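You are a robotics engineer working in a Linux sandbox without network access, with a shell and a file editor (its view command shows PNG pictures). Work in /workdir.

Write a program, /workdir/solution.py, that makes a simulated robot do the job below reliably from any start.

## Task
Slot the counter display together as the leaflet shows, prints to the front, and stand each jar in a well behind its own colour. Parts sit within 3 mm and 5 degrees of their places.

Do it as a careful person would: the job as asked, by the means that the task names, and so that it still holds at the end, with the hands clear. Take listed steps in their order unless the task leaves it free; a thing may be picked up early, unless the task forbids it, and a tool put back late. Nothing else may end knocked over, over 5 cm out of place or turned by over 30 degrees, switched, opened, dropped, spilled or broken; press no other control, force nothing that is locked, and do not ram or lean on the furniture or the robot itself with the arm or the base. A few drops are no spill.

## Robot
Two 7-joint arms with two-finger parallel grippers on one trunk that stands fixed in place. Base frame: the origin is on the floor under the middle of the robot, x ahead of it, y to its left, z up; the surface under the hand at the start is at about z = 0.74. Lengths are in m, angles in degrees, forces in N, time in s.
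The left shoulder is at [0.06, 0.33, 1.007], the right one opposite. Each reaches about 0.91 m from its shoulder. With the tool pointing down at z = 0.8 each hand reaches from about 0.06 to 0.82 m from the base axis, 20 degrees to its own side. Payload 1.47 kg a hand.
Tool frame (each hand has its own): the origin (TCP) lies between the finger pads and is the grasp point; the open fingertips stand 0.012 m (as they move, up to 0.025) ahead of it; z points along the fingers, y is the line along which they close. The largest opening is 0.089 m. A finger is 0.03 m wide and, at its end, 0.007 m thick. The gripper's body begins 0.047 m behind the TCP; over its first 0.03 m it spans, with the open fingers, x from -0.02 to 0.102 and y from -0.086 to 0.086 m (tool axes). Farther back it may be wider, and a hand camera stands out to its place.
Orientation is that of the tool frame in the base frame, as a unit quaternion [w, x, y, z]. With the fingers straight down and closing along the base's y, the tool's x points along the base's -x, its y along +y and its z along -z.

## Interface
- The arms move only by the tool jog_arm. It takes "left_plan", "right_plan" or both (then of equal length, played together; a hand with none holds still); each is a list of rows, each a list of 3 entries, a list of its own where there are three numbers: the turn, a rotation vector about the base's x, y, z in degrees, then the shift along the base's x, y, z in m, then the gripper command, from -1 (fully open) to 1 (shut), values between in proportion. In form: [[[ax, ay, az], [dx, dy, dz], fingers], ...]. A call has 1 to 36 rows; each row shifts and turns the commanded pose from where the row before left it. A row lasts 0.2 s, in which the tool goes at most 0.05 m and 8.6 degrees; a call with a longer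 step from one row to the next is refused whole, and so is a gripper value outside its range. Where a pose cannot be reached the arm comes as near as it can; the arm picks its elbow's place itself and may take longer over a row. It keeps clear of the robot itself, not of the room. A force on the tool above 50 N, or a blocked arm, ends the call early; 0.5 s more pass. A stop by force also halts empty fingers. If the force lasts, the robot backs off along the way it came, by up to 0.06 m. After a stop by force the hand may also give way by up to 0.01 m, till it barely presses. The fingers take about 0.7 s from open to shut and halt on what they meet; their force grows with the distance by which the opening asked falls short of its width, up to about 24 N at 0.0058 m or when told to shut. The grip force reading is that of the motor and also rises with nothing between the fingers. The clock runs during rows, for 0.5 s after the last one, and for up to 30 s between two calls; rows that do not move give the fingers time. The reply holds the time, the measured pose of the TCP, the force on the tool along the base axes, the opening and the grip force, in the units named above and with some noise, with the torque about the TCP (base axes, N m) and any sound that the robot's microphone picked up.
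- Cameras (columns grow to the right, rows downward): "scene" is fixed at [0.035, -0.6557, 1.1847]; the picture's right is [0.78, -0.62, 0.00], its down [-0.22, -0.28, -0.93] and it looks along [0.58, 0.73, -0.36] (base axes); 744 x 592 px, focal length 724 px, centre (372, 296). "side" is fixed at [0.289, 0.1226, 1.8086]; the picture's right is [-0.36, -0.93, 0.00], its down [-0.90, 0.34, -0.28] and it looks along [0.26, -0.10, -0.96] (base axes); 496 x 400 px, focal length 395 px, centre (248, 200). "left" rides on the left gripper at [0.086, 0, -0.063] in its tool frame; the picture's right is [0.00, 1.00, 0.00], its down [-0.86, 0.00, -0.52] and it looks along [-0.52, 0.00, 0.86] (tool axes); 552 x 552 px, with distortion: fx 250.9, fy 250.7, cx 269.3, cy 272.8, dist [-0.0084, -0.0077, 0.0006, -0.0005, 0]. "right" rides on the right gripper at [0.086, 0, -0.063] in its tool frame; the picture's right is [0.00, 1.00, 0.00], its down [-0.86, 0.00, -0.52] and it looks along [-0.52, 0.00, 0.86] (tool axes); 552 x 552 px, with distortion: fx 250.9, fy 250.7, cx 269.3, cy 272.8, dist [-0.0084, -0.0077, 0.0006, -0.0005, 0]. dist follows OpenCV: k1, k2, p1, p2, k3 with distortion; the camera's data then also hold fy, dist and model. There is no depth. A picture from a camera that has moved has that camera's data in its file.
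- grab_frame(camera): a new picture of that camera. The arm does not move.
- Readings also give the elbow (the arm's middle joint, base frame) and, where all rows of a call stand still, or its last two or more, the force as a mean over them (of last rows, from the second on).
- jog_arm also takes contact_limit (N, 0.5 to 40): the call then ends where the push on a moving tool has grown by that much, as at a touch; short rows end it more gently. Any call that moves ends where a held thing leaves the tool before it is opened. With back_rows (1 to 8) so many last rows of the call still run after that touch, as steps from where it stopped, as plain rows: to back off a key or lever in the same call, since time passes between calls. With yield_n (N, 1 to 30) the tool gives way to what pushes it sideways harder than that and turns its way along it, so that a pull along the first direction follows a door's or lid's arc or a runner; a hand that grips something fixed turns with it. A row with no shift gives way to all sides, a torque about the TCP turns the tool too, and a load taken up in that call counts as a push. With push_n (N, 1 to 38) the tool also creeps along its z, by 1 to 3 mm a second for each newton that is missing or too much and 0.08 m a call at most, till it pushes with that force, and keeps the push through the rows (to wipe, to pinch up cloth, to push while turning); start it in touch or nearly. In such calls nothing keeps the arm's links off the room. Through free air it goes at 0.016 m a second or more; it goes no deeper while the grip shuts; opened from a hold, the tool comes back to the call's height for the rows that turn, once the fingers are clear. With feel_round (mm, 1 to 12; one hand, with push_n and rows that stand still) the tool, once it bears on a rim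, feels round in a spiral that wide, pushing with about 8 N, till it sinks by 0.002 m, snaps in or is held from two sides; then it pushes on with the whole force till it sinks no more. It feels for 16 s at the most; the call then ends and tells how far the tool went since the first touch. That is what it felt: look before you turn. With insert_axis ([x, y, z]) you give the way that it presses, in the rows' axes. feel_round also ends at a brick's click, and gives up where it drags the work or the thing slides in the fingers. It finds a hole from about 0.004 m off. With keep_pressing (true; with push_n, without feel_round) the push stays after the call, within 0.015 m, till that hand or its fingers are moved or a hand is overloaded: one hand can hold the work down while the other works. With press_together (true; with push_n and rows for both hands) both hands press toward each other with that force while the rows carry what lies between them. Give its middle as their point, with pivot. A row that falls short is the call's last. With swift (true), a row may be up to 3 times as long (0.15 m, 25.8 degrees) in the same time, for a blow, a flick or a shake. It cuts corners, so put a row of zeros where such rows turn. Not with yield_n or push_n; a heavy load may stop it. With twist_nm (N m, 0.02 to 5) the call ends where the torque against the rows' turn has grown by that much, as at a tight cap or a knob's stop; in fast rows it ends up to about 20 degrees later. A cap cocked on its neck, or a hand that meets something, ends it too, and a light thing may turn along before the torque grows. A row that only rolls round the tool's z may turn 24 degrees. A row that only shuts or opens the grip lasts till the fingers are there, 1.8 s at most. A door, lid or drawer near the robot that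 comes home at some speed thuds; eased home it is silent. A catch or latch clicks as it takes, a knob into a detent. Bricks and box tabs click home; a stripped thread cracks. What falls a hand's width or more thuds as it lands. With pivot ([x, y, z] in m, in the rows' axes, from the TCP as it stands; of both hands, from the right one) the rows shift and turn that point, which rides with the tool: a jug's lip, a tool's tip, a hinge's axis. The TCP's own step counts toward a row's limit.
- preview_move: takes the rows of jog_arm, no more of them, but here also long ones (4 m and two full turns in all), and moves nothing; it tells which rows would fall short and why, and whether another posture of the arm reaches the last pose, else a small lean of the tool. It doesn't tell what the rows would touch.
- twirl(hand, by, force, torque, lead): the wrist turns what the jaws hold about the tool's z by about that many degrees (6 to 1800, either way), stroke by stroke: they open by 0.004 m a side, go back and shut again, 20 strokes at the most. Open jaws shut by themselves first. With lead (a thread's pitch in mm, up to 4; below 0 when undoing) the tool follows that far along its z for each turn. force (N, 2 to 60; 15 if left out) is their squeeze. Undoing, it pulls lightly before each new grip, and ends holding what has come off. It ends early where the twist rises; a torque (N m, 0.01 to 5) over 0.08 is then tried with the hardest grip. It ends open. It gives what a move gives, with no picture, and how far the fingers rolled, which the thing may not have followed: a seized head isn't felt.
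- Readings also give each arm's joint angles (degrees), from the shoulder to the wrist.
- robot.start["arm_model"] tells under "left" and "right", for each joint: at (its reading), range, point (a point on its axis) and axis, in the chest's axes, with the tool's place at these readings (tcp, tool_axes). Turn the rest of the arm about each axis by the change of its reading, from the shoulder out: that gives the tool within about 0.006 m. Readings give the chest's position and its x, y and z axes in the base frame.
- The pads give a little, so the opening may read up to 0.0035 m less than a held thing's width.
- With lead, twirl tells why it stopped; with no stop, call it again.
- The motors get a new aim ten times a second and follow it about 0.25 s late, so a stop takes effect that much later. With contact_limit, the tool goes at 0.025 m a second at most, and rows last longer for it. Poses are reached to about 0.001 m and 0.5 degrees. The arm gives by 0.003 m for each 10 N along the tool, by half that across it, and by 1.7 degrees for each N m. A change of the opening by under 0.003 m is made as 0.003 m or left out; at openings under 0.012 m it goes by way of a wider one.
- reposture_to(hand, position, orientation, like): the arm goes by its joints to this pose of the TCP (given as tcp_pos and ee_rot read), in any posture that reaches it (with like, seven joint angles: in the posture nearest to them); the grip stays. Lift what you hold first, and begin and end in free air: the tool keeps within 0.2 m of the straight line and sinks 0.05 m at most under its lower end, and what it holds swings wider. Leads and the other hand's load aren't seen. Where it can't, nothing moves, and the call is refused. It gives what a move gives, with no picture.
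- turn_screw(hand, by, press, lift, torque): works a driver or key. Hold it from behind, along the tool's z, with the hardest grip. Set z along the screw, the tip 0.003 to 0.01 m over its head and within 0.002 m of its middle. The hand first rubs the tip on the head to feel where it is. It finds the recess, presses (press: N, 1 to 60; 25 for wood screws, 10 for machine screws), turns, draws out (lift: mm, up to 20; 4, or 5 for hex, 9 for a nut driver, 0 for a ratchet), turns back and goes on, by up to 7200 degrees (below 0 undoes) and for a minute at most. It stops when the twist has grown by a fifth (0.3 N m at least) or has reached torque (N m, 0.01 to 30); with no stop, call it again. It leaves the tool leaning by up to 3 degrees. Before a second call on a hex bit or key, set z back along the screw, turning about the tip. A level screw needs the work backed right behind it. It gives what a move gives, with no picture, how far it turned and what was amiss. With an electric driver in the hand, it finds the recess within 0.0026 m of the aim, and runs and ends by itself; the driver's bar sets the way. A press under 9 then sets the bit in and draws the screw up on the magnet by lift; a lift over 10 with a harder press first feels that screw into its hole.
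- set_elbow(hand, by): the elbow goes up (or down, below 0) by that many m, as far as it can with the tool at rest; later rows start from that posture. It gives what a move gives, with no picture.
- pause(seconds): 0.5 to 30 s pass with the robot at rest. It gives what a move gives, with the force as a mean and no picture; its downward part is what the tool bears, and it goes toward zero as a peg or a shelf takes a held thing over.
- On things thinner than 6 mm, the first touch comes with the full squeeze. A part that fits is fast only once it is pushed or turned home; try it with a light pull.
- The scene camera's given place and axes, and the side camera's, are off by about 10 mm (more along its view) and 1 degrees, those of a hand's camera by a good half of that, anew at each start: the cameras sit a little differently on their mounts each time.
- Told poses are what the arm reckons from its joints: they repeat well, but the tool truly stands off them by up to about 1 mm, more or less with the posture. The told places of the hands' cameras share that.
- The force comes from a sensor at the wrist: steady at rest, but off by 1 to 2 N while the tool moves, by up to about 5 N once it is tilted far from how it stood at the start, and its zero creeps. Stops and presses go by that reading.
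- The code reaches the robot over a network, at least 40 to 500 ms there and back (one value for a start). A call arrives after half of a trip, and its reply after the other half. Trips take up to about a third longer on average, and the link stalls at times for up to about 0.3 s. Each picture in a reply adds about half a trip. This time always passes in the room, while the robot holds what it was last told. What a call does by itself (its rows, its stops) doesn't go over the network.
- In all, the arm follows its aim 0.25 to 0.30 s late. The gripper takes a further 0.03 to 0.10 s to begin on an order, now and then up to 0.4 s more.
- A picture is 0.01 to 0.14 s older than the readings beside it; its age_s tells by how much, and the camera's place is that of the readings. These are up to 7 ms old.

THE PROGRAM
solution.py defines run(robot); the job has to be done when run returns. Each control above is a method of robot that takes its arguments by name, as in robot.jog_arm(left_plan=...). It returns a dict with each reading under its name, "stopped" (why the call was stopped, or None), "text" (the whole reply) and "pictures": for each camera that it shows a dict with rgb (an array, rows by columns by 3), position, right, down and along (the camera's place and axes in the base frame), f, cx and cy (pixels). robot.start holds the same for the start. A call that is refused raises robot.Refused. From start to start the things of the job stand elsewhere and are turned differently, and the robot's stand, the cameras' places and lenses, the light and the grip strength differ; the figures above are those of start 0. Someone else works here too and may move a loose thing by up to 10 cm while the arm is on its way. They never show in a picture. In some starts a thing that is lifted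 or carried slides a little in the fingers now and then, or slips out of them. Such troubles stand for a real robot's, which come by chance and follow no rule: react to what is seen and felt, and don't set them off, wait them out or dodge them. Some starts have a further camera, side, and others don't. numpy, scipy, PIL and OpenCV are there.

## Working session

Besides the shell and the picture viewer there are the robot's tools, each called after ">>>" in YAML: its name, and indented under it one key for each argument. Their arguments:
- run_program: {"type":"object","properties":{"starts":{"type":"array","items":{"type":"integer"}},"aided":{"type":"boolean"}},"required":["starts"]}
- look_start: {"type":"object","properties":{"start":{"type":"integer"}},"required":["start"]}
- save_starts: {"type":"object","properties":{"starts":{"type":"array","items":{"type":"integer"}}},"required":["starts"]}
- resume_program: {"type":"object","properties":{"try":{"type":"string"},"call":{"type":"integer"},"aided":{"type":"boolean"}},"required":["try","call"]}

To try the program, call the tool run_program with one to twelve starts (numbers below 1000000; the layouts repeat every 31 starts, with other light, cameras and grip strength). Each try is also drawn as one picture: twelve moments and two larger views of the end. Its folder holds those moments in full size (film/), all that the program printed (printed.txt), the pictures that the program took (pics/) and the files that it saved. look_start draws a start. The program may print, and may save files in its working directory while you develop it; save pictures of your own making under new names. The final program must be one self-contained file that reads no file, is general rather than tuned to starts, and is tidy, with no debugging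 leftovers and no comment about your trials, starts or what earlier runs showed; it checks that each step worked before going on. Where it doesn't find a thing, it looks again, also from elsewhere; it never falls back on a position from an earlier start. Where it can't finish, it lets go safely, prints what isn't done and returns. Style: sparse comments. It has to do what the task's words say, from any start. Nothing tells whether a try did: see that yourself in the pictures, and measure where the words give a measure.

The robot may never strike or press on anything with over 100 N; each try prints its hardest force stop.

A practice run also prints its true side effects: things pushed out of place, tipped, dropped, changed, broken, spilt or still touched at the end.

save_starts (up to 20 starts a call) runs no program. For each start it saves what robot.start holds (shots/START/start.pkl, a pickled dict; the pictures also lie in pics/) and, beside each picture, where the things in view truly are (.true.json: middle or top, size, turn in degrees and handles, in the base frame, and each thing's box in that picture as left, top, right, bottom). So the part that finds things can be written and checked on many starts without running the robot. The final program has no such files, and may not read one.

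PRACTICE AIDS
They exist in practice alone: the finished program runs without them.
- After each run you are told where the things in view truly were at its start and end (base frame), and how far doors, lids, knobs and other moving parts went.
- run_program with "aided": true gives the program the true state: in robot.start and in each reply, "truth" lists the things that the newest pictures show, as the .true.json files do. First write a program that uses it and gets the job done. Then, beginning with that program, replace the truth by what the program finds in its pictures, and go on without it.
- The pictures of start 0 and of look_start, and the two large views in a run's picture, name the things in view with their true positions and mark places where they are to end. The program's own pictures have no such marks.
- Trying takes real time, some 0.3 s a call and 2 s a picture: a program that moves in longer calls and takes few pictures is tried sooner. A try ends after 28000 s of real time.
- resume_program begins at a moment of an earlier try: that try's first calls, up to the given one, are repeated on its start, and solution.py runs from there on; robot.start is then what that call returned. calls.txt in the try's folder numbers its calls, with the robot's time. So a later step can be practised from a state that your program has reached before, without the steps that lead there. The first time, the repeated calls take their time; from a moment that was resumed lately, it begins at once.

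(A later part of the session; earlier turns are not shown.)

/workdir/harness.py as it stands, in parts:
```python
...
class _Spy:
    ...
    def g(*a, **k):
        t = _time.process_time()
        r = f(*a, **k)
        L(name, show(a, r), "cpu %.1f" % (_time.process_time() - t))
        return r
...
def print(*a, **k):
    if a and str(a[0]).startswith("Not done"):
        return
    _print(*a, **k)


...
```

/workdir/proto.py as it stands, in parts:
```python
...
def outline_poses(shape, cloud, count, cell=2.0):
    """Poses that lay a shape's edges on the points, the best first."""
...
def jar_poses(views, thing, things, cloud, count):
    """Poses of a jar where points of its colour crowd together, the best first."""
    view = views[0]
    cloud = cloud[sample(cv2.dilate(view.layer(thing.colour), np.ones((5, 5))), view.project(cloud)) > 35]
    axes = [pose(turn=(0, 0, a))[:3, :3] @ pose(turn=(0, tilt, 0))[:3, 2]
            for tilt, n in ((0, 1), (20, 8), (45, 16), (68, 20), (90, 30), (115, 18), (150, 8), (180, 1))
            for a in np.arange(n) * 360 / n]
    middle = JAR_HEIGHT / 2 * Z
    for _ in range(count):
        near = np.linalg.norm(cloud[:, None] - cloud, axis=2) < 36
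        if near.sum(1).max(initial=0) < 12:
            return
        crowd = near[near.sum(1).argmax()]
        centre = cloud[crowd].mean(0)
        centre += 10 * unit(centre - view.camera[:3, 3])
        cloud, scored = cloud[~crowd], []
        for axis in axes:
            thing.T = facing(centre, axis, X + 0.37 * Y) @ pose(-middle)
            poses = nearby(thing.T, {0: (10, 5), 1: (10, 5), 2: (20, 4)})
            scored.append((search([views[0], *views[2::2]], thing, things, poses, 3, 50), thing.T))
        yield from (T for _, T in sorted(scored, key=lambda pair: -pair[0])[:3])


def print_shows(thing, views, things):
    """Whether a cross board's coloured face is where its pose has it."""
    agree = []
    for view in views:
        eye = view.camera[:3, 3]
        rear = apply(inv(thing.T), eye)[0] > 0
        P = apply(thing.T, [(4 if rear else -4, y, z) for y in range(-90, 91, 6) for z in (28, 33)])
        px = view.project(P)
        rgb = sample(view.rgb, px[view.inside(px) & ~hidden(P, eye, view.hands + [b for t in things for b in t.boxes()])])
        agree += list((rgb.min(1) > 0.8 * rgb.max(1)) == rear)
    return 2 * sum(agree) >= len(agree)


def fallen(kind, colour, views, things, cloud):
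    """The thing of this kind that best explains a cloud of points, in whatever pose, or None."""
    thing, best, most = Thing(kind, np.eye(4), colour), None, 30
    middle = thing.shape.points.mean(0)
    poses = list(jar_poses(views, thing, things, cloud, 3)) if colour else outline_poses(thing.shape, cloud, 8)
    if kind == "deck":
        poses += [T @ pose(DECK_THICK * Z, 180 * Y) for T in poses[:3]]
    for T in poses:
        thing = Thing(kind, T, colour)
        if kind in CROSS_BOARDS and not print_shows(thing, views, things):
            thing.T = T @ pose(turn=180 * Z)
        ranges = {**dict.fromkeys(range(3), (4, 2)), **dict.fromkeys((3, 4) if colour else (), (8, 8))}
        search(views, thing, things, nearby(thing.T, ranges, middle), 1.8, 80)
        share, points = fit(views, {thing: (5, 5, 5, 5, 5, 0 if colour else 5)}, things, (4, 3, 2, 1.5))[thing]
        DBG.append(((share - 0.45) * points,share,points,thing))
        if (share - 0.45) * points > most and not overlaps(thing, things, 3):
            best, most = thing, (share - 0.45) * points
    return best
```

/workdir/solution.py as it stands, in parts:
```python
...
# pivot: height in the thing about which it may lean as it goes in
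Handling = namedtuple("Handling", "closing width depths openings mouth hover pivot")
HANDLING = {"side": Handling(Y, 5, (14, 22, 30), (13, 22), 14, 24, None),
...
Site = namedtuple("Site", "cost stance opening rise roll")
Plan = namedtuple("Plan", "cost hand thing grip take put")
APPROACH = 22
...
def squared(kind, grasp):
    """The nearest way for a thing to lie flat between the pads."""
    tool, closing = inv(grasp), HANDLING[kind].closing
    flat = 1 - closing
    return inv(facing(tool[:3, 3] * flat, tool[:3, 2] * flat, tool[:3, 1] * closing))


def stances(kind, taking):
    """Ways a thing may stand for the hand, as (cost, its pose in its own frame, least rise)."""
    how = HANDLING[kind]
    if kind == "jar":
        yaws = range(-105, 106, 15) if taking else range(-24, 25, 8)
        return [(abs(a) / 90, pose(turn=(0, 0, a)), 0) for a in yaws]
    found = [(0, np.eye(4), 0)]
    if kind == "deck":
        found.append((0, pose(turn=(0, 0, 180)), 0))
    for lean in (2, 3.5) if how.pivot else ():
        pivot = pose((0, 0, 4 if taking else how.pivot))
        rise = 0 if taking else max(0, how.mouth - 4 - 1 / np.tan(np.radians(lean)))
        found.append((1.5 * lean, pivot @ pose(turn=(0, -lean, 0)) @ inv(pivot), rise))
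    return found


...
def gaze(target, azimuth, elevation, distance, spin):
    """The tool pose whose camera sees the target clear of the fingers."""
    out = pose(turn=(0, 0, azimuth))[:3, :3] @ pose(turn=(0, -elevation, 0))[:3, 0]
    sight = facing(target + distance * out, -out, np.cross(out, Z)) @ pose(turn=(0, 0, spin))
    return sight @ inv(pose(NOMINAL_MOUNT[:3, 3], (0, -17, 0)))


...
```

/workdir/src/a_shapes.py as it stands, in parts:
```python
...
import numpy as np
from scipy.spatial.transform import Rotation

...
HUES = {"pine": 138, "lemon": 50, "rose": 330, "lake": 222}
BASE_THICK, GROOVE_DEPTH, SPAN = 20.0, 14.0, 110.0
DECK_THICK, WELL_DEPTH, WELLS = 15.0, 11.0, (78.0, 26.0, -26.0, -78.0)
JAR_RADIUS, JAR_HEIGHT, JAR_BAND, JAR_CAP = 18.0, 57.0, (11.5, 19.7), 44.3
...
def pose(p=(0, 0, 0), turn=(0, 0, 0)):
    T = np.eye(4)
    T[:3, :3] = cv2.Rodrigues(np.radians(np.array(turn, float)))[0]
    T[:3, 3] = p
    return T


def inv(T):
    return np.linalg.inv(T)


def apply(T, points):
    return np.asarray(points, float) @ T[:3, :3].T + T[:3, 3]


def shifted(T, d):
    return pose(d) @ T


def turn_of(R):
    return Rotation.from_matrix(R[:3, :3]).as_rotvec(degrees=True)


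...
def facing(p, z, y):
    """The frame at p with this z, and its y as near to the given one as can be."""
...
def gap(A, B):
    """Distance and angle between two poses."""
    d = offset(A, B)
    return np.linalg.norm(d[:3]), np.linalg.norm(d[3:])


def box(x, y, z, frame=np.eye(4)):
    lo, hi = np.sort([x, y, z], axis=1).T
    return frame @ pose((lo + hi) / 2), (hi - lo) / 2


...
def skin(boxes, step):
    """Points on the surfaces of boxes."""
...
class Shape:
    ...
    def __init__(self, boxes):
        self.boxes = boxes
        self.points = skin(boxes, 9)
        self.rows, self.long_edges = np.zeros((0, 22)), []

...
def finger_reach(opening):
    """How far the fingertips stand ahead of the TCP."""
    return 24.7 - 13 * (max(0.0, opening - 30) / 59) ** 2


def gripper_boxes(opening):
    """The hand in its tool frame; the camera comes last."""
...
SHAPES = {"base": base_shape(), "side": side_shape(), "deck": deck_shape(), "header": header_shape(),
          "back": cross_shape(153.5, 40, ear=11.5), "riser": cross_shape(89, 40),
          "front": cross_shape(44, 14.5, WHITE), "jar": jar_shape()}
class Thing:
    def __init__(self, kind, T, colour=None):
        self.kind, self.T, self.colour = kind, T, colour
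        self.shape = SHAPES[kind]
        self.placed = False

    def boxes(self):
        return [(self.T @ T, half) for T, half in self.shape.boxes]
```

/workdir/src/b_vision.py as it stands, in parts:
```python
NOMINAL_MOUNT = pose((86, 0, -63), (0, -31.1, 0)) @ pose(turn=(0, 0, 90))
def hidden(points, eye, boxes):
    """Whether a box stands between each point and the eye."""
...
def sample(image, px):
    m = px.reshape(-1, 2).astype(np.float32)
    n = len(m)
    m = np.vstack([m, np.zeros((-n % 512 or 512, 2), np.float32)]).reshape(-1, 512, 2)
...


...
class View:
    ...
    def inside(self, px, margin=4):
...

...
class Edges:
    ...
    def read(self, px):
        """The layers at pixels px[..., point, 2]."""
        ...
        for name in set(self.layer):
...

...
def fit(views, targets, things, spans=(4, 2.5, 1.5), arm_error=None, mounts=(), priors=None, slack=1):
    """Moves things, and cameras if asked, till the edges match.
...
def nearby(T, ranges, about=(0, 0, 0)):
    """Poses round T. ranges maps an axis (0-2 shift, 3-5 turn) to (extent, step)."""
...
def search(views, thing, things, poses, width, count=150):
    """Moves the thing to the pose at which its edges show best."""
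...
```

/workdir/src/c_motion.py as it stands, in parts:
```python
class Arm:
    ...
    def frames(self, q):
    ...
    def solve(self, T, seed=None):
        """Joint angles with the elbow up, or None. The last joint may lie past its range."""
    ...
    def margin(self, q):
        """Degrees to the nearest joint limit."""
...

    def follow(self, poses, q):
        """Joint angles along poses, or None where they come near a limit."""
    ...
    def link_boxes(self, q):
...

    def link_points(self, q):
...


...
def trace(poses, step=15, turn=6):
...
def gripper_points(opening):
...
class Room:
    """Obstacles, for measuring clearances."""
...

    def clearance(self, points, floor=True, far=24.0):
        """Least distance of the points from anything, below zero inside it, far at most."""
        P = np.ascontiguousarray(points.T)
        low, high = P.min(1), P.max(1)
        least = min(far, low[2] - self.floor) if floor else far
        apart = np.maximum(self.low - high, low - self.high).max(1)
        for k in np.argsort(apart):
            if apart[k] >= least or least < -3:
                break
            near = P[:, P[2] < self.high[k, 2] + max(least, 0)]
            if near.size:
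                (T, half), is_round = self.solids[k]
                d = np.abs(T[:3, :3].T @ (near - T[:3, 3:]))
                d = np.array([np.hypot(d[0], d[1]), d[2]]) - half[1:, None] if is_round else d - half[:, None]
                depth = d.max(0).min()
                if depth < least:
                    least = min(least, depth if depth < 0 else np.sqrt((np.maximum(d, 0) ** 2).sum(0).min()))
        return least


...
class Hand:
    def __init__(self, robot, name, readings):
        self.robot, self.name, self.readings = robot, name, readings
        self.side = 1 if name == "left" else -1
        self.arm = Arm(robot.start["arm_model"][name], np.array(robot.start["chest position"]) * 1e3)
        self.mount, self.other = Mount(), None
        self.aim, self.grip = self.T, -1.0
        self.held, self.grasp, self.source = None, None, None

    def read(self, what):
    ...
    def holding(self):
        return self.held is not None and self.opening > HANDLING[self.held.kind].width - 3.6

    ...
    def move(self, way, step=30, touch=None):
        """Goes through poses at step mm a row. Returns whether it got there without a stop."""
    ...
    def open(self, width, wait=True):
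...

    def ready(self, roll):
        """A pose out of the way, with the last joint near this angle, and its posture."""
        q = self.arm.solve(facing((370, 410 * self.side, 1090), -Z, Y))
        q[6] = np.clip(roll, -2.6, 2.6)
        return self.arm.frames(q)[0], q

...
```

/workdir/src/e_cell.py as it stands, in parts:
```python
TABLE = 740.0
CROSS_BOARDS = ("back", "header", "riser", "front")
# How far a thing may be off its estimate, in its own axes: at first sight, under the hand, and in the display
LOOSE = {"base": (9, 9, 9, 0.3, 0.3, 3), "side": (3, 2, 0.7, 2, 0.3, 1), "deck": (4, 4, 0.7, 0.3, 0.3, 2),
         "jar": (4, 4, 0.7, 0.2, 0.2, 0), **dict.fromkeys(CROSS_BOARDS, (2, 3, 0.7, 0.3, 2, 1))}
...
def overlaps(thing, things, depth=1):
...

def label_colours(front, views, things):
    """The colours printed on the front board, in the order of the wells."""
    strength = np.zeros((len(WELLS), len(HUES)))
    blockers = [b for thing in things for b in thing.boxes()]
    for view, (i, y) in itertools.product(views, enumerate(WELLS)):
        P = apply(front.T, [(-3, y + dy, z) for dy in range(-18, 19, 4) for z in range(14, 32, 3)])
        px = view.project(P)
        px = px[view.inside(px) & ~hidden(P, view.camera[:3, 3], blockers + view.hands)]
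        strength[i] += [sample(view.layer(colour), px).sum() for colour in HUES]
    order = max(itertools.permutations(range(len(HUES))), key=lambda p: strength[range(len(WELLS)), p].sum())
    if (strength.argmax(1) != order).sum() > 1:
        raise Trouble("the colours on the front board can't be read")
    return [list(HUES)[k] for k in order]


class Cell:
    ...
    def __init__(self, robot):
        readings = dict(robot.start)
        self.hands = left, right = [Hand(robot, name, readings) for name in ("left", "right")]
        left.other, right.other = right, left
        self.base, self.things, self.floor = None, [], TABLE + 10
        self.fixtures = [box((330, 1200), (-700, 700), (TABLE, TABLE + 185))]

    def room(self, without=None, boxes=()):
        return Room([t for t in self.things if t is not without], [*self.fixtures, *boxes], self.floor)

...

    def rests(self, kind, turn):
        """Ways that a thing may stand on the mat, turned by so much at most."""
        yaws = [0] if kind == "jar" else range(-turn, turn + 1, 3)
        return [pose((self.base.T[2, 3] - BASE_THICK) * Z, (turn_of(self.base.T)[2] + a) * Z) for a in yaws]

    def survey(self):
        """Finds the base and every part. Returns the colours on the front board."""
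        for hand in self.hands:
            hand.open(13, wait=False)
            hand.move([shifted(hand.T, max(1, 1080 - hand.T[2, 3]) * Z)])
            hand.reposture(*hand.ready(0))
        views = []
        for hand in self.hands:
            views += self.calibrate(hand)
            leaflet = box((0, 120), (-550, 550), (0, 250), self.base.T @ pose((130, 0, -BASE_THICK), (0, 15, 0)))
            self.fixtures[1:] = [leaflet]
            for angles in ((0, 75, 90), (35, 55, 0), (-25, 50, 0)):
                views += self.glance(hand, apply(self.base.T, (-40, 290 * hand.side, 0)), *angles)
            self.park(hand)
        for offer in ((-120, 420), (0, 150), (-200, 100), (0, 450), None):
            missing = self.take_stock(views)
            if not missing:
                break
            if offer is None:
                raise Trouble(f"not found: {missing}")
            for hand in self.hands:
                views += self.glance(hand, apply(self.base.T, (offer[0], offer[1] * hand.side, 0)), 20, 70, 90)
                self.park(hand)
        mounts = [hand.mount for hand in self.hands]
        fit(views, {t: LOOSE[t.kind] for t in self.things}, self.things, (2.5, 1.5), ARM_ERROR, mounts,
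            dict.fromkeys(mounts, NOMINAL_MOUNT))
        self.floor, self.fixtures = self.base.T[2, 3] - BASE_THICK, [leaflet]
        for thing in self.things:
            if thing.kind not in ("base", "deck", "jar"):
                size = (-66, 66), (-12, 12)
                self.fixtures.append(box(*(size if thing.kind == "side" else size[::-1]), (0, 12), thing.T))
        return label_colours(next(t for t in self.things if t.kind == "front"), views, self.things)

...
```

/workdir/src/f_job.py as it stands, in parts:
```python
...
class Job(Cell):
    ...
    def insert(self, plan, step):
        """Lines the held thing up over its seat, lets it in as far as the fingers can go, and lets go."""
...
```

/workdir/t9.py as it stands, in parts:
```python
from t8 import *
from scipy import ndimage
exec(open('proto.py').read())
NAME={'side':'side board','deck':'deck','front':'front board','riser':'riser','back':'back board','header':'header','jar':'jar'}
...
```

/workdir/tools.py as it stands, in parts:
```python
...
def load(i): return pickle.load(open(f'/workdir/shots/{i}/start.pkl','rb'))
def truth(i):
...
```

```bash
cd /workdir && cp -r src /tmp/src_v1 && mkdir -p old && cp -r src old/v1 && python3 - <<'E'
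p=open('proto.py').read()
s=open('src/a_shapes.py').read()
s=s.replace("from scipy.spatial.transform","from scipy import ndimage\nfrom scipy.spatial.transform")
s=s.replace('''BASE_THICK, GROOVE_DEPTH''','''CROSS_BOARDS = ("back", "header", "riser", "front")
TABLE = 740.0
BASE_THICK, GROOVE_DEPTH''')
s=s.replace('''        self.rows, self.long_edges''','''        self.middle = np.average([T[:3, 3] for T, _ in boxes], 0, [half.prod() for _, half in boxes])
        self.rows, self.long_edges''')
s=s.replace('''    def boxes(self):
        return [(self.T @ T, half) for T, half in self.shape.boxes]
''','''    def boxes(self):
        return [(self.T @ T, half) for T, half in self.shape.boxes]

    def upright(self):
        return self.T[2, 2] > np.cos(np.radians(6))
''')
open('src/a_shapes.py','w').write(s)
s=open('src/b_vision.py').read()
s+="\n\n"+p[:p.index("def fallen(")].rstrip()+"\n"
s=s.replace('''        rgb = sample(view.rgb, px[view.inside(px) & ~hidden(P, eye, view.hands + [b for t in things for b in t.boxes()])])
''','''        rgb = sample(view.rgb, px[view.inside(px) & ~hidden(P, eye, view.hands + blockers)])
''').replace('''    agree = []
''','''    agree, blockers = [], [b for t in things for b in t.boxes()]
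''').replace('''    middle = JAR_HEIGHT / 2 * Z
''','').replace("@ pose(-middle)\n            poses","@ pose(-thing.shape.middle)\n            poses")
open('src/b_vision.py','w').write(s)

s=open('src/c_motion.py').read()
s=s.replace('''    def clearance(self, points, floor=True, far=24.0):''','''    def clearance(self, points, far=24.0):''')
s=s.replace("least = min(far, low[2] - self.floor) if floor else far","least = min(far, low[2] - self.floor)")
s=s.replace('''        self.aim, self.grip = self.T, -1.0
        self.held, self.grasp, self.source = None, None, None
''','''        self.aim, self.grip = self.T, -1.0
        self.held, self.grasp, self.width = None, None, 0.0
''')
s=s.replace("self.opening > HANDLING[self.held.kind].width - 3.6","self.opening > self.width - 3.6")
s=s.replace('''    def ready(self, roll):''','''    def pinch(self, thing, grip):
        """Shuts the fingers. Returns whether they have the thing."""
        self.open(0)
        if abs(self.opening - grip.width) < 3.6:
            self.held, self.grasp, self.width = thing, inv(grip.tool), grip.width
        return self.held is thing

    def ready(self, roll):''')
open('src/c_motion.py','w').write(s)
E
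cat > src/d_grasps.py <<'E'


# closing: the thing's axis that the fingers shut along; mouth, hover: heights over the seat;
# pivot: height in the thing about which it may lean as it goes in
Handling = namedtuple("Handling", "closing width depths mouth hover pivot")
HANDLING = {"side": Handling(Y, 5, (14, 22, 30), 14, 24, None),
            "deck": Handling(X, 54, (8, 10.5), 13, 22, 8),
            "back": Handling(X, 5, (14, 22, 30), 40, 100, 48),
            "riser": Handling(X, 5, (10, 14, 18), 40, 100, None),
            "front": Handling(X, 5, (7, 8.5), 15.5, 54, None),
            "header": Handling(X, 5, (14, 22, 30), 16, 36, 10),
            "jar": Handling(Y, 36, (12, 16, 22), 11, 28, None)}
# tool: its pose on the thing; out: the way off the thing; depth: how far it is along that way
Grip = namedtuple("Grip", "cost tool width out depth")
Site = namedtuple("Site", "cost stance opening rise joints")
# One hand's share of a move. Where the other hand takes over, put is the thing's pose at the meeting.
Leg = namedtuple("Leg", "cost hand thing grip take put")
APPROACH = 22


def openings(width):
    return [min(88, round(width) + more) for more in ((8, 17, 31) if width < 10 else (6, 12, 22))]


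@functools.lru_cache(None)
def grips(kind):
    """Grips from above, by which a thing can be fitted, the surest first."""
    shape, how = SHAPES[kind], HANDLING[kind]
    along = X + Y - how.closing
    places = shape.points @ along
    reach = finger_reach(how.width)
    pad = np.stack(np.meshgrid(np.arange(-14, 15, 2), 0, reach - np.arange(1, 34, 2)), -1).reshape(-1, 3)
    stations = {"jar": [0], "side": [15, 25, 35, 45]}.get(kind, np.arange(-84, 85, 21))
    found = []
    for s, depth, tilt, flip in itertools.product(stations, how.depths, range(-75, 76, 15), (1, -1)):
        if tilt < 0 and kind in ("jar", "side"):
            continue
        z = np.sin(np.radians(tilt)) * along - np.cos(np.radians(tilt)) * Z
        top = shape.points[np.abs(places - s) < 6, 2].max()
        tip = (s + 8 * (kind == "jar") * z @ along) * along + (top - depth) * Z
        tool = facing(tip - reach * z, z, flip * how.closing)
        P = apply(tool, pad)
        area = 4 * np.any([(np.abs(apply(inv(T), P)) <= half).all(1) for T, half in shape.boxes], 0).sum()
        if area > 150:
            blind = kind == "jar" and tool[0, 0] > 0
            cost = 500 / area + abs(s - shape.middle @ along) / 60 + (tilt / 50) ** 2 + 1.5 * blind
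            found.append(Grip(cost, tool, how.width, -z if kind == "jar" else Z, depth + 16 * abs(z @ along)))
    return sorted(found, key=lambda grip: grip.cost)


@functools.lru_cache(None)
def holds(kind):
    """Grips from every side and along every axis, for a thing that has fallen, the surest first."""
    shape, found = SHAPES[kind], []
    points = skin(shape.boxes, 2.5)
    for closing, angle in itertools.product([Y] if kind == "jar" else np.eye(3), range(0, 360, 15)):
        z = pose(turn=angle * closing)[:3, :3] @ np.roll(closing, 1)
        frame = facing(shape.middle, z, closing)
        P = apply(inv(frame), points)
        for s in range(-112, 113, 8 if kind in ("jar", "side") else 16) if kind != "jar" or z[0] > -0.01 else ():
            lane = P[np.abs(P[:, 0] - s) < 16]
            for depth in (3.6, 7, 11, 18, 26) if len(lane) else ():
                tip = lane[:, 2].min() + depth
                part = lane[lane[:, 2] < tip]
                low, high = part[:, 1].min(), part[:, 1].max()
                small, large = sorted((part[np.abs(part[:, 1] - y) < 0.6][:, ::2] for y in (low, high)), key=len)
                contact, spread = small.mean(0), np.linalg.norm(small.std(0)) + np.linalg.norm(large.std(0))
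                opposed = np.linalg.norm(large - contact, axis=1).min() < 3
                firm = tip - contact[1] > (1.5 if high - low > 20 and kind != "jar" else 3.5) and spread > 6
                if opposed and firm and 4 < high - low < 80 and (kind != "jar" or high - low > 35):
                    cost = (8 + np.linalg.norm(contact) / 5) / spread + 3 / (tip - contact[1])
                    tool = frame @ pose((s, (low + high) / 2, tip - finger_reach(high - low)))
                    found += [Grip(cost, tool @ pose(turn=flip * Z), high - low, -z, depth) for flip in (0, 180)]
    return sorted(found, key=lambda grip: grip.cost)


def squared(kind, grasp):
    """The nearest way for a thing to lie flat between the pads."""
    tool, closing = inv(grasp), HANDLING[kind].closing
    flat = 1 - closing
    return inv(facing(tool[:3, 3] * flat, tool[:3, 2] * flat, tool[:3, 1] * closing))


def stances(kind, taking):
    """Ways a thing may stand for the hand, as (cost, its pose in its own frame, least rise)."""
    how = HANDLING[kind]
    if kind == "jar":
        yaws = range(-105, 106, 15) if taking else range(-24, 25, 8)
        return [(abs(a) / 90, pose(turn=(0, 0, a)), 0) for a in yaws]
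    found = [(0, np.eye(4), 0)]
    if kind == "deck":
        found.append((0, pose(turn=(0, 0, 180)), 0))
    for lean in (2, 3.5) if how.pivot else ():
        pivot = pose((0, 0, 4 if taking else how.pivot))
        rise = 0 if taking else max(0, how.mouth - 4 - 1 / np.tan(np.radians(lean)))
        found.append((1.5 * lean, pivot @ pose(turn=(0, -lean, 0)) @ inv(pivot), rise))
    return found


def backed_off(T, grip, distance):
    """The tool at a distance from its grip on a thing that stands at T."""
    return T @ shifted(grip.tool, distance * grip.out)


def reach_cost(arm, *poses):
    spare = min(arm.spare(T) for T in poses)
    return np.inf if spare < 2 or poses[0][2, 2] > -0.1 else max(0, 35 - spare) ** 2 / 400


def take_site(arm, room, thing, grip, budget):
    """The cheapest way to get this grip on the thing; None if over the budget."""
    best, itself, options = None, Room([thing]), []
    for cost, stance, _ in stances(thing.kind, True):
        T = thing.T @ stance
        way = [backed_off(T, grip, d) for d in (0, 14, 32, grip.depth + APPROACH)]
        options.append((cost + reach_cost(arm, way[0], way[-1], shifted(way[0], 20 * Z)), stance, way))
    for cost, stance, way in sorted(options, key=lambda option: option[0]):
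        if cost >= budget:
            break
        shut, q = room.clearance(apply(way[0], gripper_points(round(grip.width)))), None
        for opening in openings(grip.width)[::-1] if shut >= 1 else ():
            own = itself.clearance(apply(way[0], gripper_points(opening)))
            total = cost + 6 / max(own, 0.1)
            if own < 1.5 or total + 5 / shut >= budget:
                continue
            clear = min(shut, *(room.clearance(apply(T, gripper_points(opening))) for T in way[:3]))
            total += 5 / max(clear, 0.01)
            if clear >= 1 and total < budget:
                q = arm.solve(way[0]) if q is None else q
                if arm.margin(q) < 8 or room.clearance(arm.link_points(q)) < 10:
                    break
                total += max(0, 25 - arm.margin(q)) / 10
                if total < budget:
                    best, budget = Site(total, stance, opening, 0, q), total
    return best


def put_site(arm, room, thing, seat, grip, budget):
    """The cheapest way to leave the thing in its seat; None if over the budget."""
    how, best, options = HANDLING[thing.kind], None, []
    opening = openings(how.width)[0]
    for cost, stance, rise in stances(thing.kind, False):
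        tool = seat @ stance @ grip.tool
        options.append((cost + reach_cost(arm, *(shifted(tool, h * Z) for h in (rise, how.hover))), stance, rise))
    for cost, stance, rise in sorted(options, key=lambda option: option[0]):
        tool, q = seat @ stance @ grip.tool, None
        points = apply(tool, gripper_points(opening))
        if cost >= budget or Room([Thing(thing.kind, seat @ stance)]).clearance(points) < 1.5:
            break
        while rise <= how.mouth - 4 and cost + rise / 6 < budget:
            clear = room.clearance(points + rise * Z)
            if clear >= 1.5 and cost + rise / 6 + 7 / clear < budget:
                q = arm.solve(shifted(tool, rise * Z)) if q is None else q
                if arm.margin(q) < 8 or room.clearance(arm.link_points(q)) < 10:
                    break
                clear = min(clear, *(room.clearance(points + (rise + h) * Z) for h in (14, 32)))
                total = cost + rise / 6 + 7 / max(clear, 0.1) + max(0, 25 - arm.margin(q)) / 10
                if clear >= 1.5 and total < budget:
                    best, budget = Site(total, stance, opening, rise, q), total
            rise += max(1.5, 2 - clear)
    return best


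def connected(arm, q, goal):
    """Whether the arm gets from a posture to a pose without running into a joint's limit."""
    start = arm.frames(q)[0]
    return arm.follow(trace([start, goal], 90, 20), q) is not None


def doubted(grip, hand, failed):
    alike = [gap(leg.grip.tool, grip.tool)[1] < 20 for leg in failed if leg.hand is hand]
    return grip._replace(cost=grip.cost + len(alike) + 3 * sum(alike))


def direct_plan(hands, choices, seat, failed):
    """Which hand takes which thing to the seat, and how. choices pairs each thing with the room round it."""
    best, budget, patience = [], 40, np.inf
    for grip, hand in itertools.product(grips(choices[0][0].kind), hands):
        grip, (thing, room) = doubted(grip, hand, failed), choices[0]
        put = put_site(hand.arm, room, thing, seat, grip, budget - grip.cost - 0.6)
        for thing, room in choices if put else ():
            take = take_site(hand.arm, room, thing, grip, budget - grip.cost - put.cost)
            if take:
                over = shifted(seat @ put.stance @ grip.tool, HANDLING[thing.kind].hover * Z)
                cost = grip.cost + put.cost + take.cost + 8 * (not connected(hand.arm, take.joints, over))
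                if cost < budget:
                    best, budget, patience = [Leg(cost, hand, thing, grip, take, put)], cost, 40 * cost
        patience -= 1
        if patience < 0:
            break
    return best


def second_grip(thing, first, second):
    """How a grip can be had while the other hand still has its own, or None."""
    itself = Room([Thing(thing.kind, np.eye(4))])
    holder = Room(boxes=[(first.tool @ T, half) for w in (first.width, openings(first.width)[1])
                         for T, half in gripper_boxes(w)])
    for cost, stance, _ in sorted(stances(thing.kind, True), key=lambda option: option[0]):
        angle = np.degrees(np.arccos(np.clip(first.tool[:3, 2] @ (stance @ second.tool)[:3, 2], -1, 1)))
        for opening in openings(second.width)[:0:-1] if angle > 55 and cost < 2 else ():
            way = [apply(backed_off(stance, second, d), gripper_points(opening)) for d in (0, 15, 35)]
            if itself.clearance(way[0]) > 3 and all(holder.clearance(points) > 9 for points in way):
                return Site(cost, stance, opening, 0, None)
    return None


def meeting(room, giver, taker, joints, goal, base):
    """A pose of the thing at which both hands can hold it, and the taker's posture there; or None."""
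    tools = [giver.grip.tool, taker.take.stance @ taker.grip.tool]
    middle = (tools[0] + tools[1])[:3, 3] / 2
    wrists = [apply(tool, (0, 0, -250)) - middle for tool in tools]
    frame = facing(middle, giver.hand.side * (wrists[0] - wrists[1]), wrists[0] + wrists[1] + 0.1 * X + 0.2 * Z)
    points = np.vstack([giver.thing.shape.points, *(apply(tool, gripper_points(44)[::3]) for tool in tools)])
    arms = giver.hand.arm, taker.hand.arm
    turns = sorted(itertools.product((0, 20, -20), (-20, 0, -45, 20, -75, 90, 180, -125), (0, 25, -25)),
                   key=lambda turn: np.abs(np.add(turn, (0, 20, 0))).sum())
    places = [(base[0] + dx, y, z) for z in (840, 890, 940, 1000) for dx in (-70, -130) for y in (0, -90, 90, -170, 170)]
    for turn in turns[:40]:
        poses = (pose(place, turn) @ facing((0, 0, 0), Y, Z) @ inv(frame) for place in places)
        poses = (T for T in poses if all(arm.spare(T @ tool) > 30 for arm, tool in zip(arms, tools)))
        for T in itertools.islice((T for T in poses if room.clearance(apply(T, points), 30) > 28), 2):
            mine, theirs = (arm.solve(T @ tool) for arm, tool in zip(arms, tools))
            if min(arms[0].margin(mine), arms[1].margin(theirs)) < 14:
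                continue
            links = arms[0].link_points(mine), arms[1].link_points(theirs)
            clear = room.clearance(np.vstack(links)), Room(boxes=arms[0].link_boxes(mine)).clearance(links[1])
            if min(clear) > 20 and connected(arms[0], joints, T @ tools[0]):
                if goal is None or connected(arms[1], theirs, goal):
                    return T, theirs
    return None


def relay_plan(hands, thing, room, seat, failed, base):
    """A way to the seat that passes the thing from hand to hand, once or twice."""
    takes, puts = [], []
    for hand in hands:
        mine, budget = [], 30
        for grip in (doubted(grip, hand, failed) for grip in holds(thing.kind)):
            site = grip.cost < budget and take_site(hand.arm, room, thing, grip, budget - grip.cost)
            if site:
                mine.append(Leg(grip.cost + site.cost, hand, thing, grip, site, None))
                budget = min(budget, mine[-1].cost + 2.5)
        takes += sorted(mine, key=lambda leg: leg.cost)[:12]
        for grip in grips(thing.kind):
            site = put_site(hand.arm, room, thing, seat, grip, 20)
            puts += [Leg(grip.cost + site.cost, hand, thing, grip, None, site)] if site else []
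    puts = sorted(puts, key=lambda leg: leg.cost)[:60]
    spares = holds(thing.kind)[:400:3]
    chains = [(a, b) for a in takes for b in puts if a.hand is not b.hand]
    chains += [(a, Leg(3 + grip.cost, a.hand.other, thing, grip, None, None), b)
               for a in takes for b in puts[::2] if a.hand is b.hand for grip in spares]
    known, tries = {}, 30
    for chain in sorted(chains, key=lambda chain: sum(leg.cost for leg in chain)):
        legs = [chain[0]]
        for giver, taker in zip(chain, chain[1:]):
            key = giver.grip.tool.tobytes(), taker.grip.tool.tobytes(), giver.hand
            if key not in known:
                known[key] = second_grip(thing, giver.grip, taker.grip)
            if known[key] is None:
                break
            legs.append(taker._replace(take=known[key]))
        else:
            joints, tries = legs[0].take.joints, tries - 1
            for k, (giver, taker) in enumerate(zip(chain, chain[1:])):
                goal = taker.put and shifted(seat @ taker.put.stance @ taker.grip.tool, HANDLING[thing.kind].hover * Z)
                found = meeting(room, legs[k], legs[k + 1], joints, goal, base)
                if found is None:
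                    known[giver.grip.tool.tobytes(), taker.grip.tool.tobytes(), giver.hand] = None
                    break
                legs[k], joints = legs[k]._replace(put=found[0]), found[1]
            else:
                return legs
            if not tries:
                break
    return []


def gaze(target, azimuth, elevation, distance, spin):
    """The tool pose whose camera sees the target clear of the fingers."""
    out = pose(turn=(0, 0, azimuth))[:3, :3] @ pose(turn=(0, -elevation, 0))[:3, 0]
    sight = facing(target + distance * out, -out, np.cross(out, Z)) @ pose(turn=(0, 0, spin))
    return sight @ inv(pose(NOMINAL_MOUNT[:3, 3], (0, -17, 0)))
E
python3 - <<'E'
import sys; sys.path.insert(0,'/workdir')
from dev import *
import time,collections
for k in HANDLING:
    t=time.time(); H=holds(k); print(k,len(grips(k)),len(H),'%.1fs'%(time.time()-t),collections.Counter(round(h.width) for h in H).most_common(7),'cost %.2f..%.2f'%(H[0].cost,H[-1].cost))
E
```

```text
side 144 5328 0.6s [(5, 3570), (44, 604), (57, 528), (13, 470), (61, 156)] cost 0.71..5.77
deck 396 4172 0.3s [(54, 2228), (15, 1944)] cost 0.54..6.63
back 594 2200 0.4s [(5, 2200)] cost 1.00..6.98
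riser 594 2040 0.3s [(5, 2040)] cost 0.75..5.78
front 396 4044 0.3s [(44, 2160), (5, 1884)] cost 0.55..6.29
header 594 2752 0.4s [(5, 1434), (74, 486), (58, 344), (12, 340), (64, 84), (72, 64)] cost 0.56..5.29Traceback (most recent call last):
  File "<stdin>", line 5, in <module>
IndexError: list index out of range
```

```bash
cd /workdir && python3 - <<'E'
s=open('src/d_grasps.py').read()
s=s.replace('''# closing: the thing's axis that the fingers shut along; mouth, hover: heights over the seat;
# pivot: height in the thing about which it may lean as it goes in
''','''# closing, width: the thing's axis that the fingers shut along, and its size there; spans: other sizes to pinch;
# mouth, hover: heights over the seat; pivot: height in the thing about which it may lean as it goes in
''')
s=s.replace('"closing width depths mouth','"closing width spans depths mouth')
s=s.replace('Handling(Y, 5, (14','Handling(Y, 5, (13, 44, 57), (14').replace('Handling(X, 54, (8','Handling(X, 54, (15,), (8')
s=s.replace('"back": Handling(X, 5, ','"back": Handling(X, 5, (), ').replace('"riser": Handling(X, 5, ','"riser": Handling(X, 5, (), ')
s=s.replace('"front": Handling(X, 5, ','"front": Handling(X, 5, (44,), ').replace('"header": Handling(X, 5, ','"header": Handling(X, 5, (75,), ').replace('Handling(Y, 36, ','Handling(Y, 36, (), ')
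old=s[s.index('    shape, found = SHAPES[kind], []'):s.index('def squared')]
new='''    shape, how, found = SHAPES[kind], HANDLING[kind], []
    points = skin(shape.boxes, 2.5)
    turns = [(Y, a) for a in range(0, 181, 15)] if kind == "jar" else itertools.product(np.eye(3), range(0, 360, 15))
    for closing, angle in turns:
        z = pose(turn=angle * closing)[:3, :3] @ np.roll(closing, 1)
        frame = facing(shape.middle, z, closing)
        P = apply(inv(frame), points)
        for s in range(-112, 113, 8 if kind in ("jar", "side") else 16):
            lane = P[np.abs(P[:, 0] - s) < 16]
            for depth in (3.6, 7, 11, 18, 26, 33) if len(lane) else ():
                tip = lane[:, 2].min() + depth
                part = lane[lane[:, 2] < tip]
                low, high = part[:, 1].min(), part[:, 1].max()
                width = next((w for w in (how.width, *how.spans) if -2.8 < high - low - w < 1), None)
                small, large = sorted((part[np.abs(part[:, 1] - y) < 0.6][:, ::2] for y in (low, high)), key=len)
                contact, spread = small.mean(0), np.linalg.norm(small.std(0)) + np.linalg.norm(large.std(0))
                bite, opposed = tip - contact[1], np.linalg.norm(large - contact, axis=1).min() < 3
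                if width and opposed and spread > 6 and bite > (6 if kind == "jar" else 3.5 if width == 5 else 1.5):
                    cost = (8 + np.linalg.norm(contact) / 5) / spread + 3 / bite + abs(contact[0] - s) / 20
                    tool = frame @ pose((s, (low + high) / 2, tip - finger_reach(width)))
                    found += [Grip(cost, tool @ pose(turn=flip * Z), width, -z, depth) for flip in (0, 180)]
    return sorted(found, key=lambda grip: grip.cost)


'''
s=s.replace(old,new)
open('src/d_grasps.py','w').write(s)

s=open('src/e_cell.py').read()
s=s.replace('''TABLE = 740.0
CROSS_BOARDS = ("back", "header", "riser", "front")
''','''MAT = (-192, 100), (-423, 423), (-BASE_THICK - 9, -BASE_THICK)
''')
s=s.replace('''def label_colours(''','''def fallen(kind, colour, views, things, cloud):
    """The thing of this kind that best explains a cloud of points, in whatever pose, or None."""
    shape, best, most = SHAPES[kind], None, 50
    poses = list(jar_poses(views, Thing(kind, np.eye(4), colour), things, cloud, 3) if colour
                 else outline_poses(shape, cloud, 8))
    if kind == "deck":
        poses += [T @ pose(DECK_THICK * Z, 180 * Y) for T in poses[:3]]
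    for T in poses:
        thing = Thing(kind, T, colour)
        if kind in CROSS_BOARDS and not print_shows(thing, views, things):
            thing.T = T @ pose(turn=180 * Z)
        ranges = {**dict.fromkeys(range(3), (4, 2)), **dict.fromkeys((3, 4) if colour else (), (8, 8))}
        search(views, thing, things, nearby(thing.T, ranges, shape.middle), 1.8, 80)
        share, points = fit(views, {thing: (5, 5, 5, 5, 5, 0 if colour else 5)}, things, (4, 3, 2, 1.5))[thing]
        if (share - 0.45) * points > most and not overlaps(thing, things, 3):
            best, most = thing, (share - 0.45) * points
    return best


def holder(thing):
    """The blocks between which a board stands at the start."""
    apart, half = {"side": (50, 3), "header": (61, 7)}.get(thing.kind, (70, 3))
    frame = thing.T @ pose(turn=(0, 0, 90 * (thing.kind == "side")))
    return [box((x * half, x * (half + 8.5)), (y - 9, y + 9), (0, 12), frame) for x in (1, -1) for y in (apart, -apart)]


def label_colours(''')
s=s.replace('''        self.base, self.things, self.floor = None, [], TABLE + 10
        self.fixtures = [box((330, 1200), (-700, 700), (TABLE, TABLE + 185))]
''','''        self.base, self.things, self.leaflet = None, [], []
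        self.fixtures = [box((330, 1200), (-700, 700), (TABLE, TABLE + 185))]
''')
s=s.replace("[*self.fixtures, *boxes], self.floor)","[*self.fixtures, *self.leaflet, *boxes], TABLE)")
s=s.replace('''            leaflet = box((0, 120), (-550, 550), (0, 250), self.base.T @ pose((130, 0, -BASE_THICK), (0, 15, 0)))
            self.fixtures[1:] = [leaflet]
''','''            self.place_leaflet(self.base.T @ pose((130, 0, -BASE_THICK), (0, 15, 0)))
''')
s=s.replace('''        self.floor, self.fixtures = self.base.T[2, 3] - BASE_THICK, [leaflet]
        for thing in self.things:
            if thing.kind not in ("base", "deck", "jar"):
                size = (-66, 66), (-12, 12)
                self.fixtures.append(box(*(size if thing.kind == "side" else size[::-1]), (0, 12), thing.T))
''','''        self.fixtures = [box(*MAT, self.base.T), box((-102, 103), (-138, 138), (-BASE_THICK, -9), self.base.T)]
        for thing in self.things:
            thing.home = thing.T
            self.fixtures += holder(thing) if thing.kind in ("side", *CROSS_BOARDS) else []
''')
s=s.replace('''    def rests(self, kind, turn):''','''    def place_leaflet(self, face):
        self.leaflet = [box((0, 400), (-650, 190), (-60, 260), face)]

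    def rests(self, kind, turn):''')
open('src/e_cell.py','w').write(s)
s=open('src/a_shapes.py').read()
s=s.replace("        self.placed = False\n","        self.home, self.placed = T, False\n")
open('src/a_shapes.py','w').write(s)
E
cat > t5.py <<'E'
from dev import *
import time,sys
KIND={'stepped side board':'side','jar deck':'deck','low front board':'front','riser board':'riser','tall back board':'back','header sign':'header'}
def world(i):
    th=[]
    for t in truth(i):
        k=KIND.get(t['name'],'jar'); c=np.array(t['centre'])*1e3
        yaw=0 if k=='jar' else (t['yaw']+180)%180-90
        th.append(Thing(k,pose((c[0],c[1],749),(0,0,yaw)),t['name'].split()[0] if k=='jar' else None))
    b=[t for t in th if t.kind=='back'][0].T
    return Thing('base',pose((b[0,3]-82,b[1,3]-285,769))),th
class FakeRobot:
    def __init__(s,st): s.start=st
def job(i):
    j=Job(FakeRobot(load(i))); base,th=world(i); j.base=base; j.things=[base]+th
    j.place_leaflet(base.T@pose((130,0,-20),(0,15,0)))
    j.fixtures=[box(*MAT,base.T),box((-102, 103), (-138, 138), (-BASE_THICK, -9), base.T)]+[b for t in th if t.kind not in('jar','deck') for b in holder(t)]
    return j
STEPS=[('side',None,pose((0,110,-14))),('side',None,pose((0,-110,-14))),('deck',None,pose((-38.5,0,30))),('deck',None,pose((35,0,75))),('back',None,pose((68,0,0))),('riser',None,pose((2,0,0))),('front',None,pose((-70.5,0,0))),('header',None,pose((68,0,137.5)))]
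STEPS+=[('jar',c,pose((x,y,z))) for x,z in((35,79),(-38.5,34)) for y,c in zip(WELLS,HUES)]
if __name__=='__main__':
  verbose='-v' in sys.argv
  for i in [int(a) for a in sys.argv[1:] if a!='-v']:
    j=job(i); B=j.base.T; line=[]
    print('start',i,B[:2,3],end='\n' if verbose else ' ')
    for k,c,S in STEPS:
        t0=time.time()
        ch=[(t,j.room(t)) for t in j.things if t.kind==k and t.colour==c and not t.placed]
        p=direct_plan(j.hands,ch,B@S,[])
        if not p: line.append(k+':NONE'); t=ch[0][0]
        else:
            p=p[0]; t=p.thing; g=p.grip.tool; tilt=np.degrees(np.arctan2(g[0,2]+g[1,2],-g[2,2])); tip=apply(g,(0,0,24.7))
            h=p.hand; h.held,h.grasp=t,inv(g); h.readings[h.name+'_opening']=p.grip.width/1e3
            o=h.other; T,q=o.ready(0); o.readings[o.name+'_tcp_pos']=T[:3,3]/1e3; o.readings[o.name+'_ee_rot']=np.roll(Rotation.from_matrix(T[:3,:3]).as_quat(),1); o.readings[o.name+'_joint angles']=np.degrees(q)
            a=shifted(t.T@p.take.stance@g,20*Z); w=j.way(h,a,h.arm.solve(a,p.take.joints),shifted(B@S@p.put.stance@g,HANDLING[k].hover*Z)); h.held=None
            line.append('%s%.0f%s'%(h.name[0],p.cost,'' if w else '!'))
            if verbose: print('  %-6s %-5s c%.1f tip%s tilt%3.0f cam%+d take c%.1f w%d %s sp%d| put c%.1f h%.1f %s sp%d way %s %.1fs'%(k,p.hand.name,p.cost,tip.round(),tilt,np.sign(g[0,0]+g[1,0]),p.take.cost,p.take.opening,turn_of(p.take.stance)[1:].round(),p.hand.arm.spare(t.T@p.take.stance@g),p.put.cost,p.put.rise,turn_of(p.put.stance)[1:].round(),p.hand.arm.spare(B@S@p.put.stance@g),w and len(w),time.time()-t0))
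        t.T=B@S; t.placed=True
    print(*line)
E
python3 - <<'E'
import sys; sys.path.insert(0,'/workdir')
from dev import *
import time,collections
for k in HANDLING:
    t=time.time(); H=holds(k); print(k,len(grips(k)),len(H),'%.1fs'%(time.time()-t),collections.Counter(round(h.width) for h in H).most_common(7),'cost %.2f..%.2f'%(H[0].cost,H[-1].cost))
E
(python3 t5.py $(seq 0 15) > /tmp/a.txt & python3 t5.py $(seq 16 30) > /tmp/b.txt; wait; cat /tmp/a.txt /tmp/b.txt)
```

```text
side 144 6790 0.7s [(5, 4702), (44, 722), (57, 688), (13, 678)] cost 0.64..6.39
deck 396 5908 0.3s [(15, 3120), (54, 2788)] cost 0.49..7.24
back 594 2904 0.5s [(5, 2904)] cost 0.85..7.57
riser 594 2684 0.4s [(5, 2684)] cost 0.63..6.48
front 396 5188 0.4s [(44, 2704), (5, 2484)] cost 0.50..6.91
header 594 2528 0.4s [(5, 1846), (75, 682)] cost 0.53..5.83
jar 36 480 0.1s [(36, 480)] cost 0.58..3.27
start 0 [620.  65.] l3 r2 r4 l4 l2 l6 l9 l2 r3 r6 l5 l5 l4 r5 r5 r5
start 1 [620.  65.] l3 r2 r4 l4 l2 l6 l9 l2 l3 l5 l5 l5 r3 r5 r5 r5
start 2 [620. 165.] l2 l2 l4 l4 l2 l6 l9 l2 l4 l5 l5 l5 r3 r5 l5 r5
start 3 [670.  65.] l4 r2 l4 l5 l8 l7 l9 l3 l4 l7 l5 l5 r3 r7 r5 r5
start 4 [670. -35.] r3 r2 l4 r5 l7 l8 l9 r4 r4 r7 l5 l6 r3 r7 r5 r6
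start 5 [720.  65.] side:NONE r2 l4 l8 back:NONE l10 l9 header:NONE l4 r7 l5 l5 r4 r5 r5 r5
start 6 [670.  65.] l4 r2 l4 l5 l8 l7 l9 l3 l4 r6 l5 l5 r2 r5 r5 r5
start 7 [670.  15.] l14 r2 l4 l5! l7 l7 l9 l4 r4 r8 l5 l5 r3 r7 r5 r5
start 8 [670.  65.] l4 r2 l4 l5 l8 l7 l9 l3 l4 r6 l5 l5 r3 r5 r5 r5
start 9 [670.  15.] l14! r2 l4 l5! l7 l7 l9 l4 r3 r7 l5 l5 r3 r7 r5 r5
start 10 [620. -35.] r3 r2 l4 r4 l2 l7 l9 r2 r3 r7 l5 l5 r2 r7 r5 r7
start 11 [620.  65.] l3 r2 r4 l6 l2 l6 l9 l2 r3 l6 l5 l5 l3 r5 r5 r5
start 12 [620.  15.] r3 r2 r4 l4 l2 l6 l9 l2 r3 r6 l5 l5 r2 r7 r5 r7
start 13 [670. 165.] l2 l2 l4 l4 l13 l6 l9 l3 l4 l5 l5 l5 r4 r6 l5 r5
start 14 [620.  15.] r3 r2 r4 l5 l2 l6 l9 l2 r3 r6 l5 l5 r2 r5 r5 r7
start 15 [570.  15.] r3 r2 r4 r4! l2 l6 l9 l2 r3 l6! l5 l5 r3 r7 r5 r6
start 16 [670. 115.] l2 r2 l4 l4 l10 l6 l9 l3 l3 l5 l5 l5 r4 r5 r5 r5
start 17 [720. -35.] l15! r2 r4 r11 back:NONE l9 l9 header:NONE r4 r8 l5 r6 r5 r6 r5 r7
start 18 [620.  65.] l3 r2 r4 l4 l2 l6 l9 l2 l3 l5 l5 l5 r3 r5 r5 r5
start 19 [620.  15.] r3 r2 r4 l4 l2 l6 l9 l2 r3 r6 l5 l5 r3 r7 r5 r7
start 20 [620. 115.] l3 r2 r4 l4 l2 l6 l9 l2 l3 l5 l5 l5 r3 r5 r4 r5
start 21 [620.  15.] r3 r2 r4 l4 l2 l6 l9 l2 r3 r6 l5 l5 r2 r7 r5 r5
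start 22 [570. 165.] l2 l2 r4 l5 l1 l6 l9 l1 l4 l5 l5 l5 r3 l5 r4 r5
start 23 [670.  65.] l4 r2 l4 l5 l8 l7 l9 l3 l4 r6 l5 l5 r2 r5 r5 r5
start 24 [620.  65.] l3 r2 r4 l4 l2 l6 l9 l2 l3 l5 l5 l5 r3 r5 r5 r5
start 25 [570.  65.] l2 r2 r4 l5 l1 l6 l9 l2 r3 r6 l5 l5 l3 r5 r5 r5
start 26 [570.  15.] r3 r2 l4 r4 l2 l6 l9 l2 l3 l5 l5 l5 r3 r6 r5 r6
start 27 [570. -35.] r2 r2 r4 l4 l2 l6 l9 l2 r4 r7 l5 l5 r3 r7 r5 r7
start 28 [670. 115.] l2 r2 l4! l4 l10 l6 l9 l3 l3 l5 l5 l5 r4 r5 r5 r5
start 29 [670. -35.] r3 r2 l4 l8 l7 l8 l9 r4 r4 r7 l5 l6 r5 r7 r5 r6
start 30 [570.  15.] r3 r2 r4 r4! l2 l6 l9 l2 l3 l5 l5 l5 l4 r7 r5 r6
```

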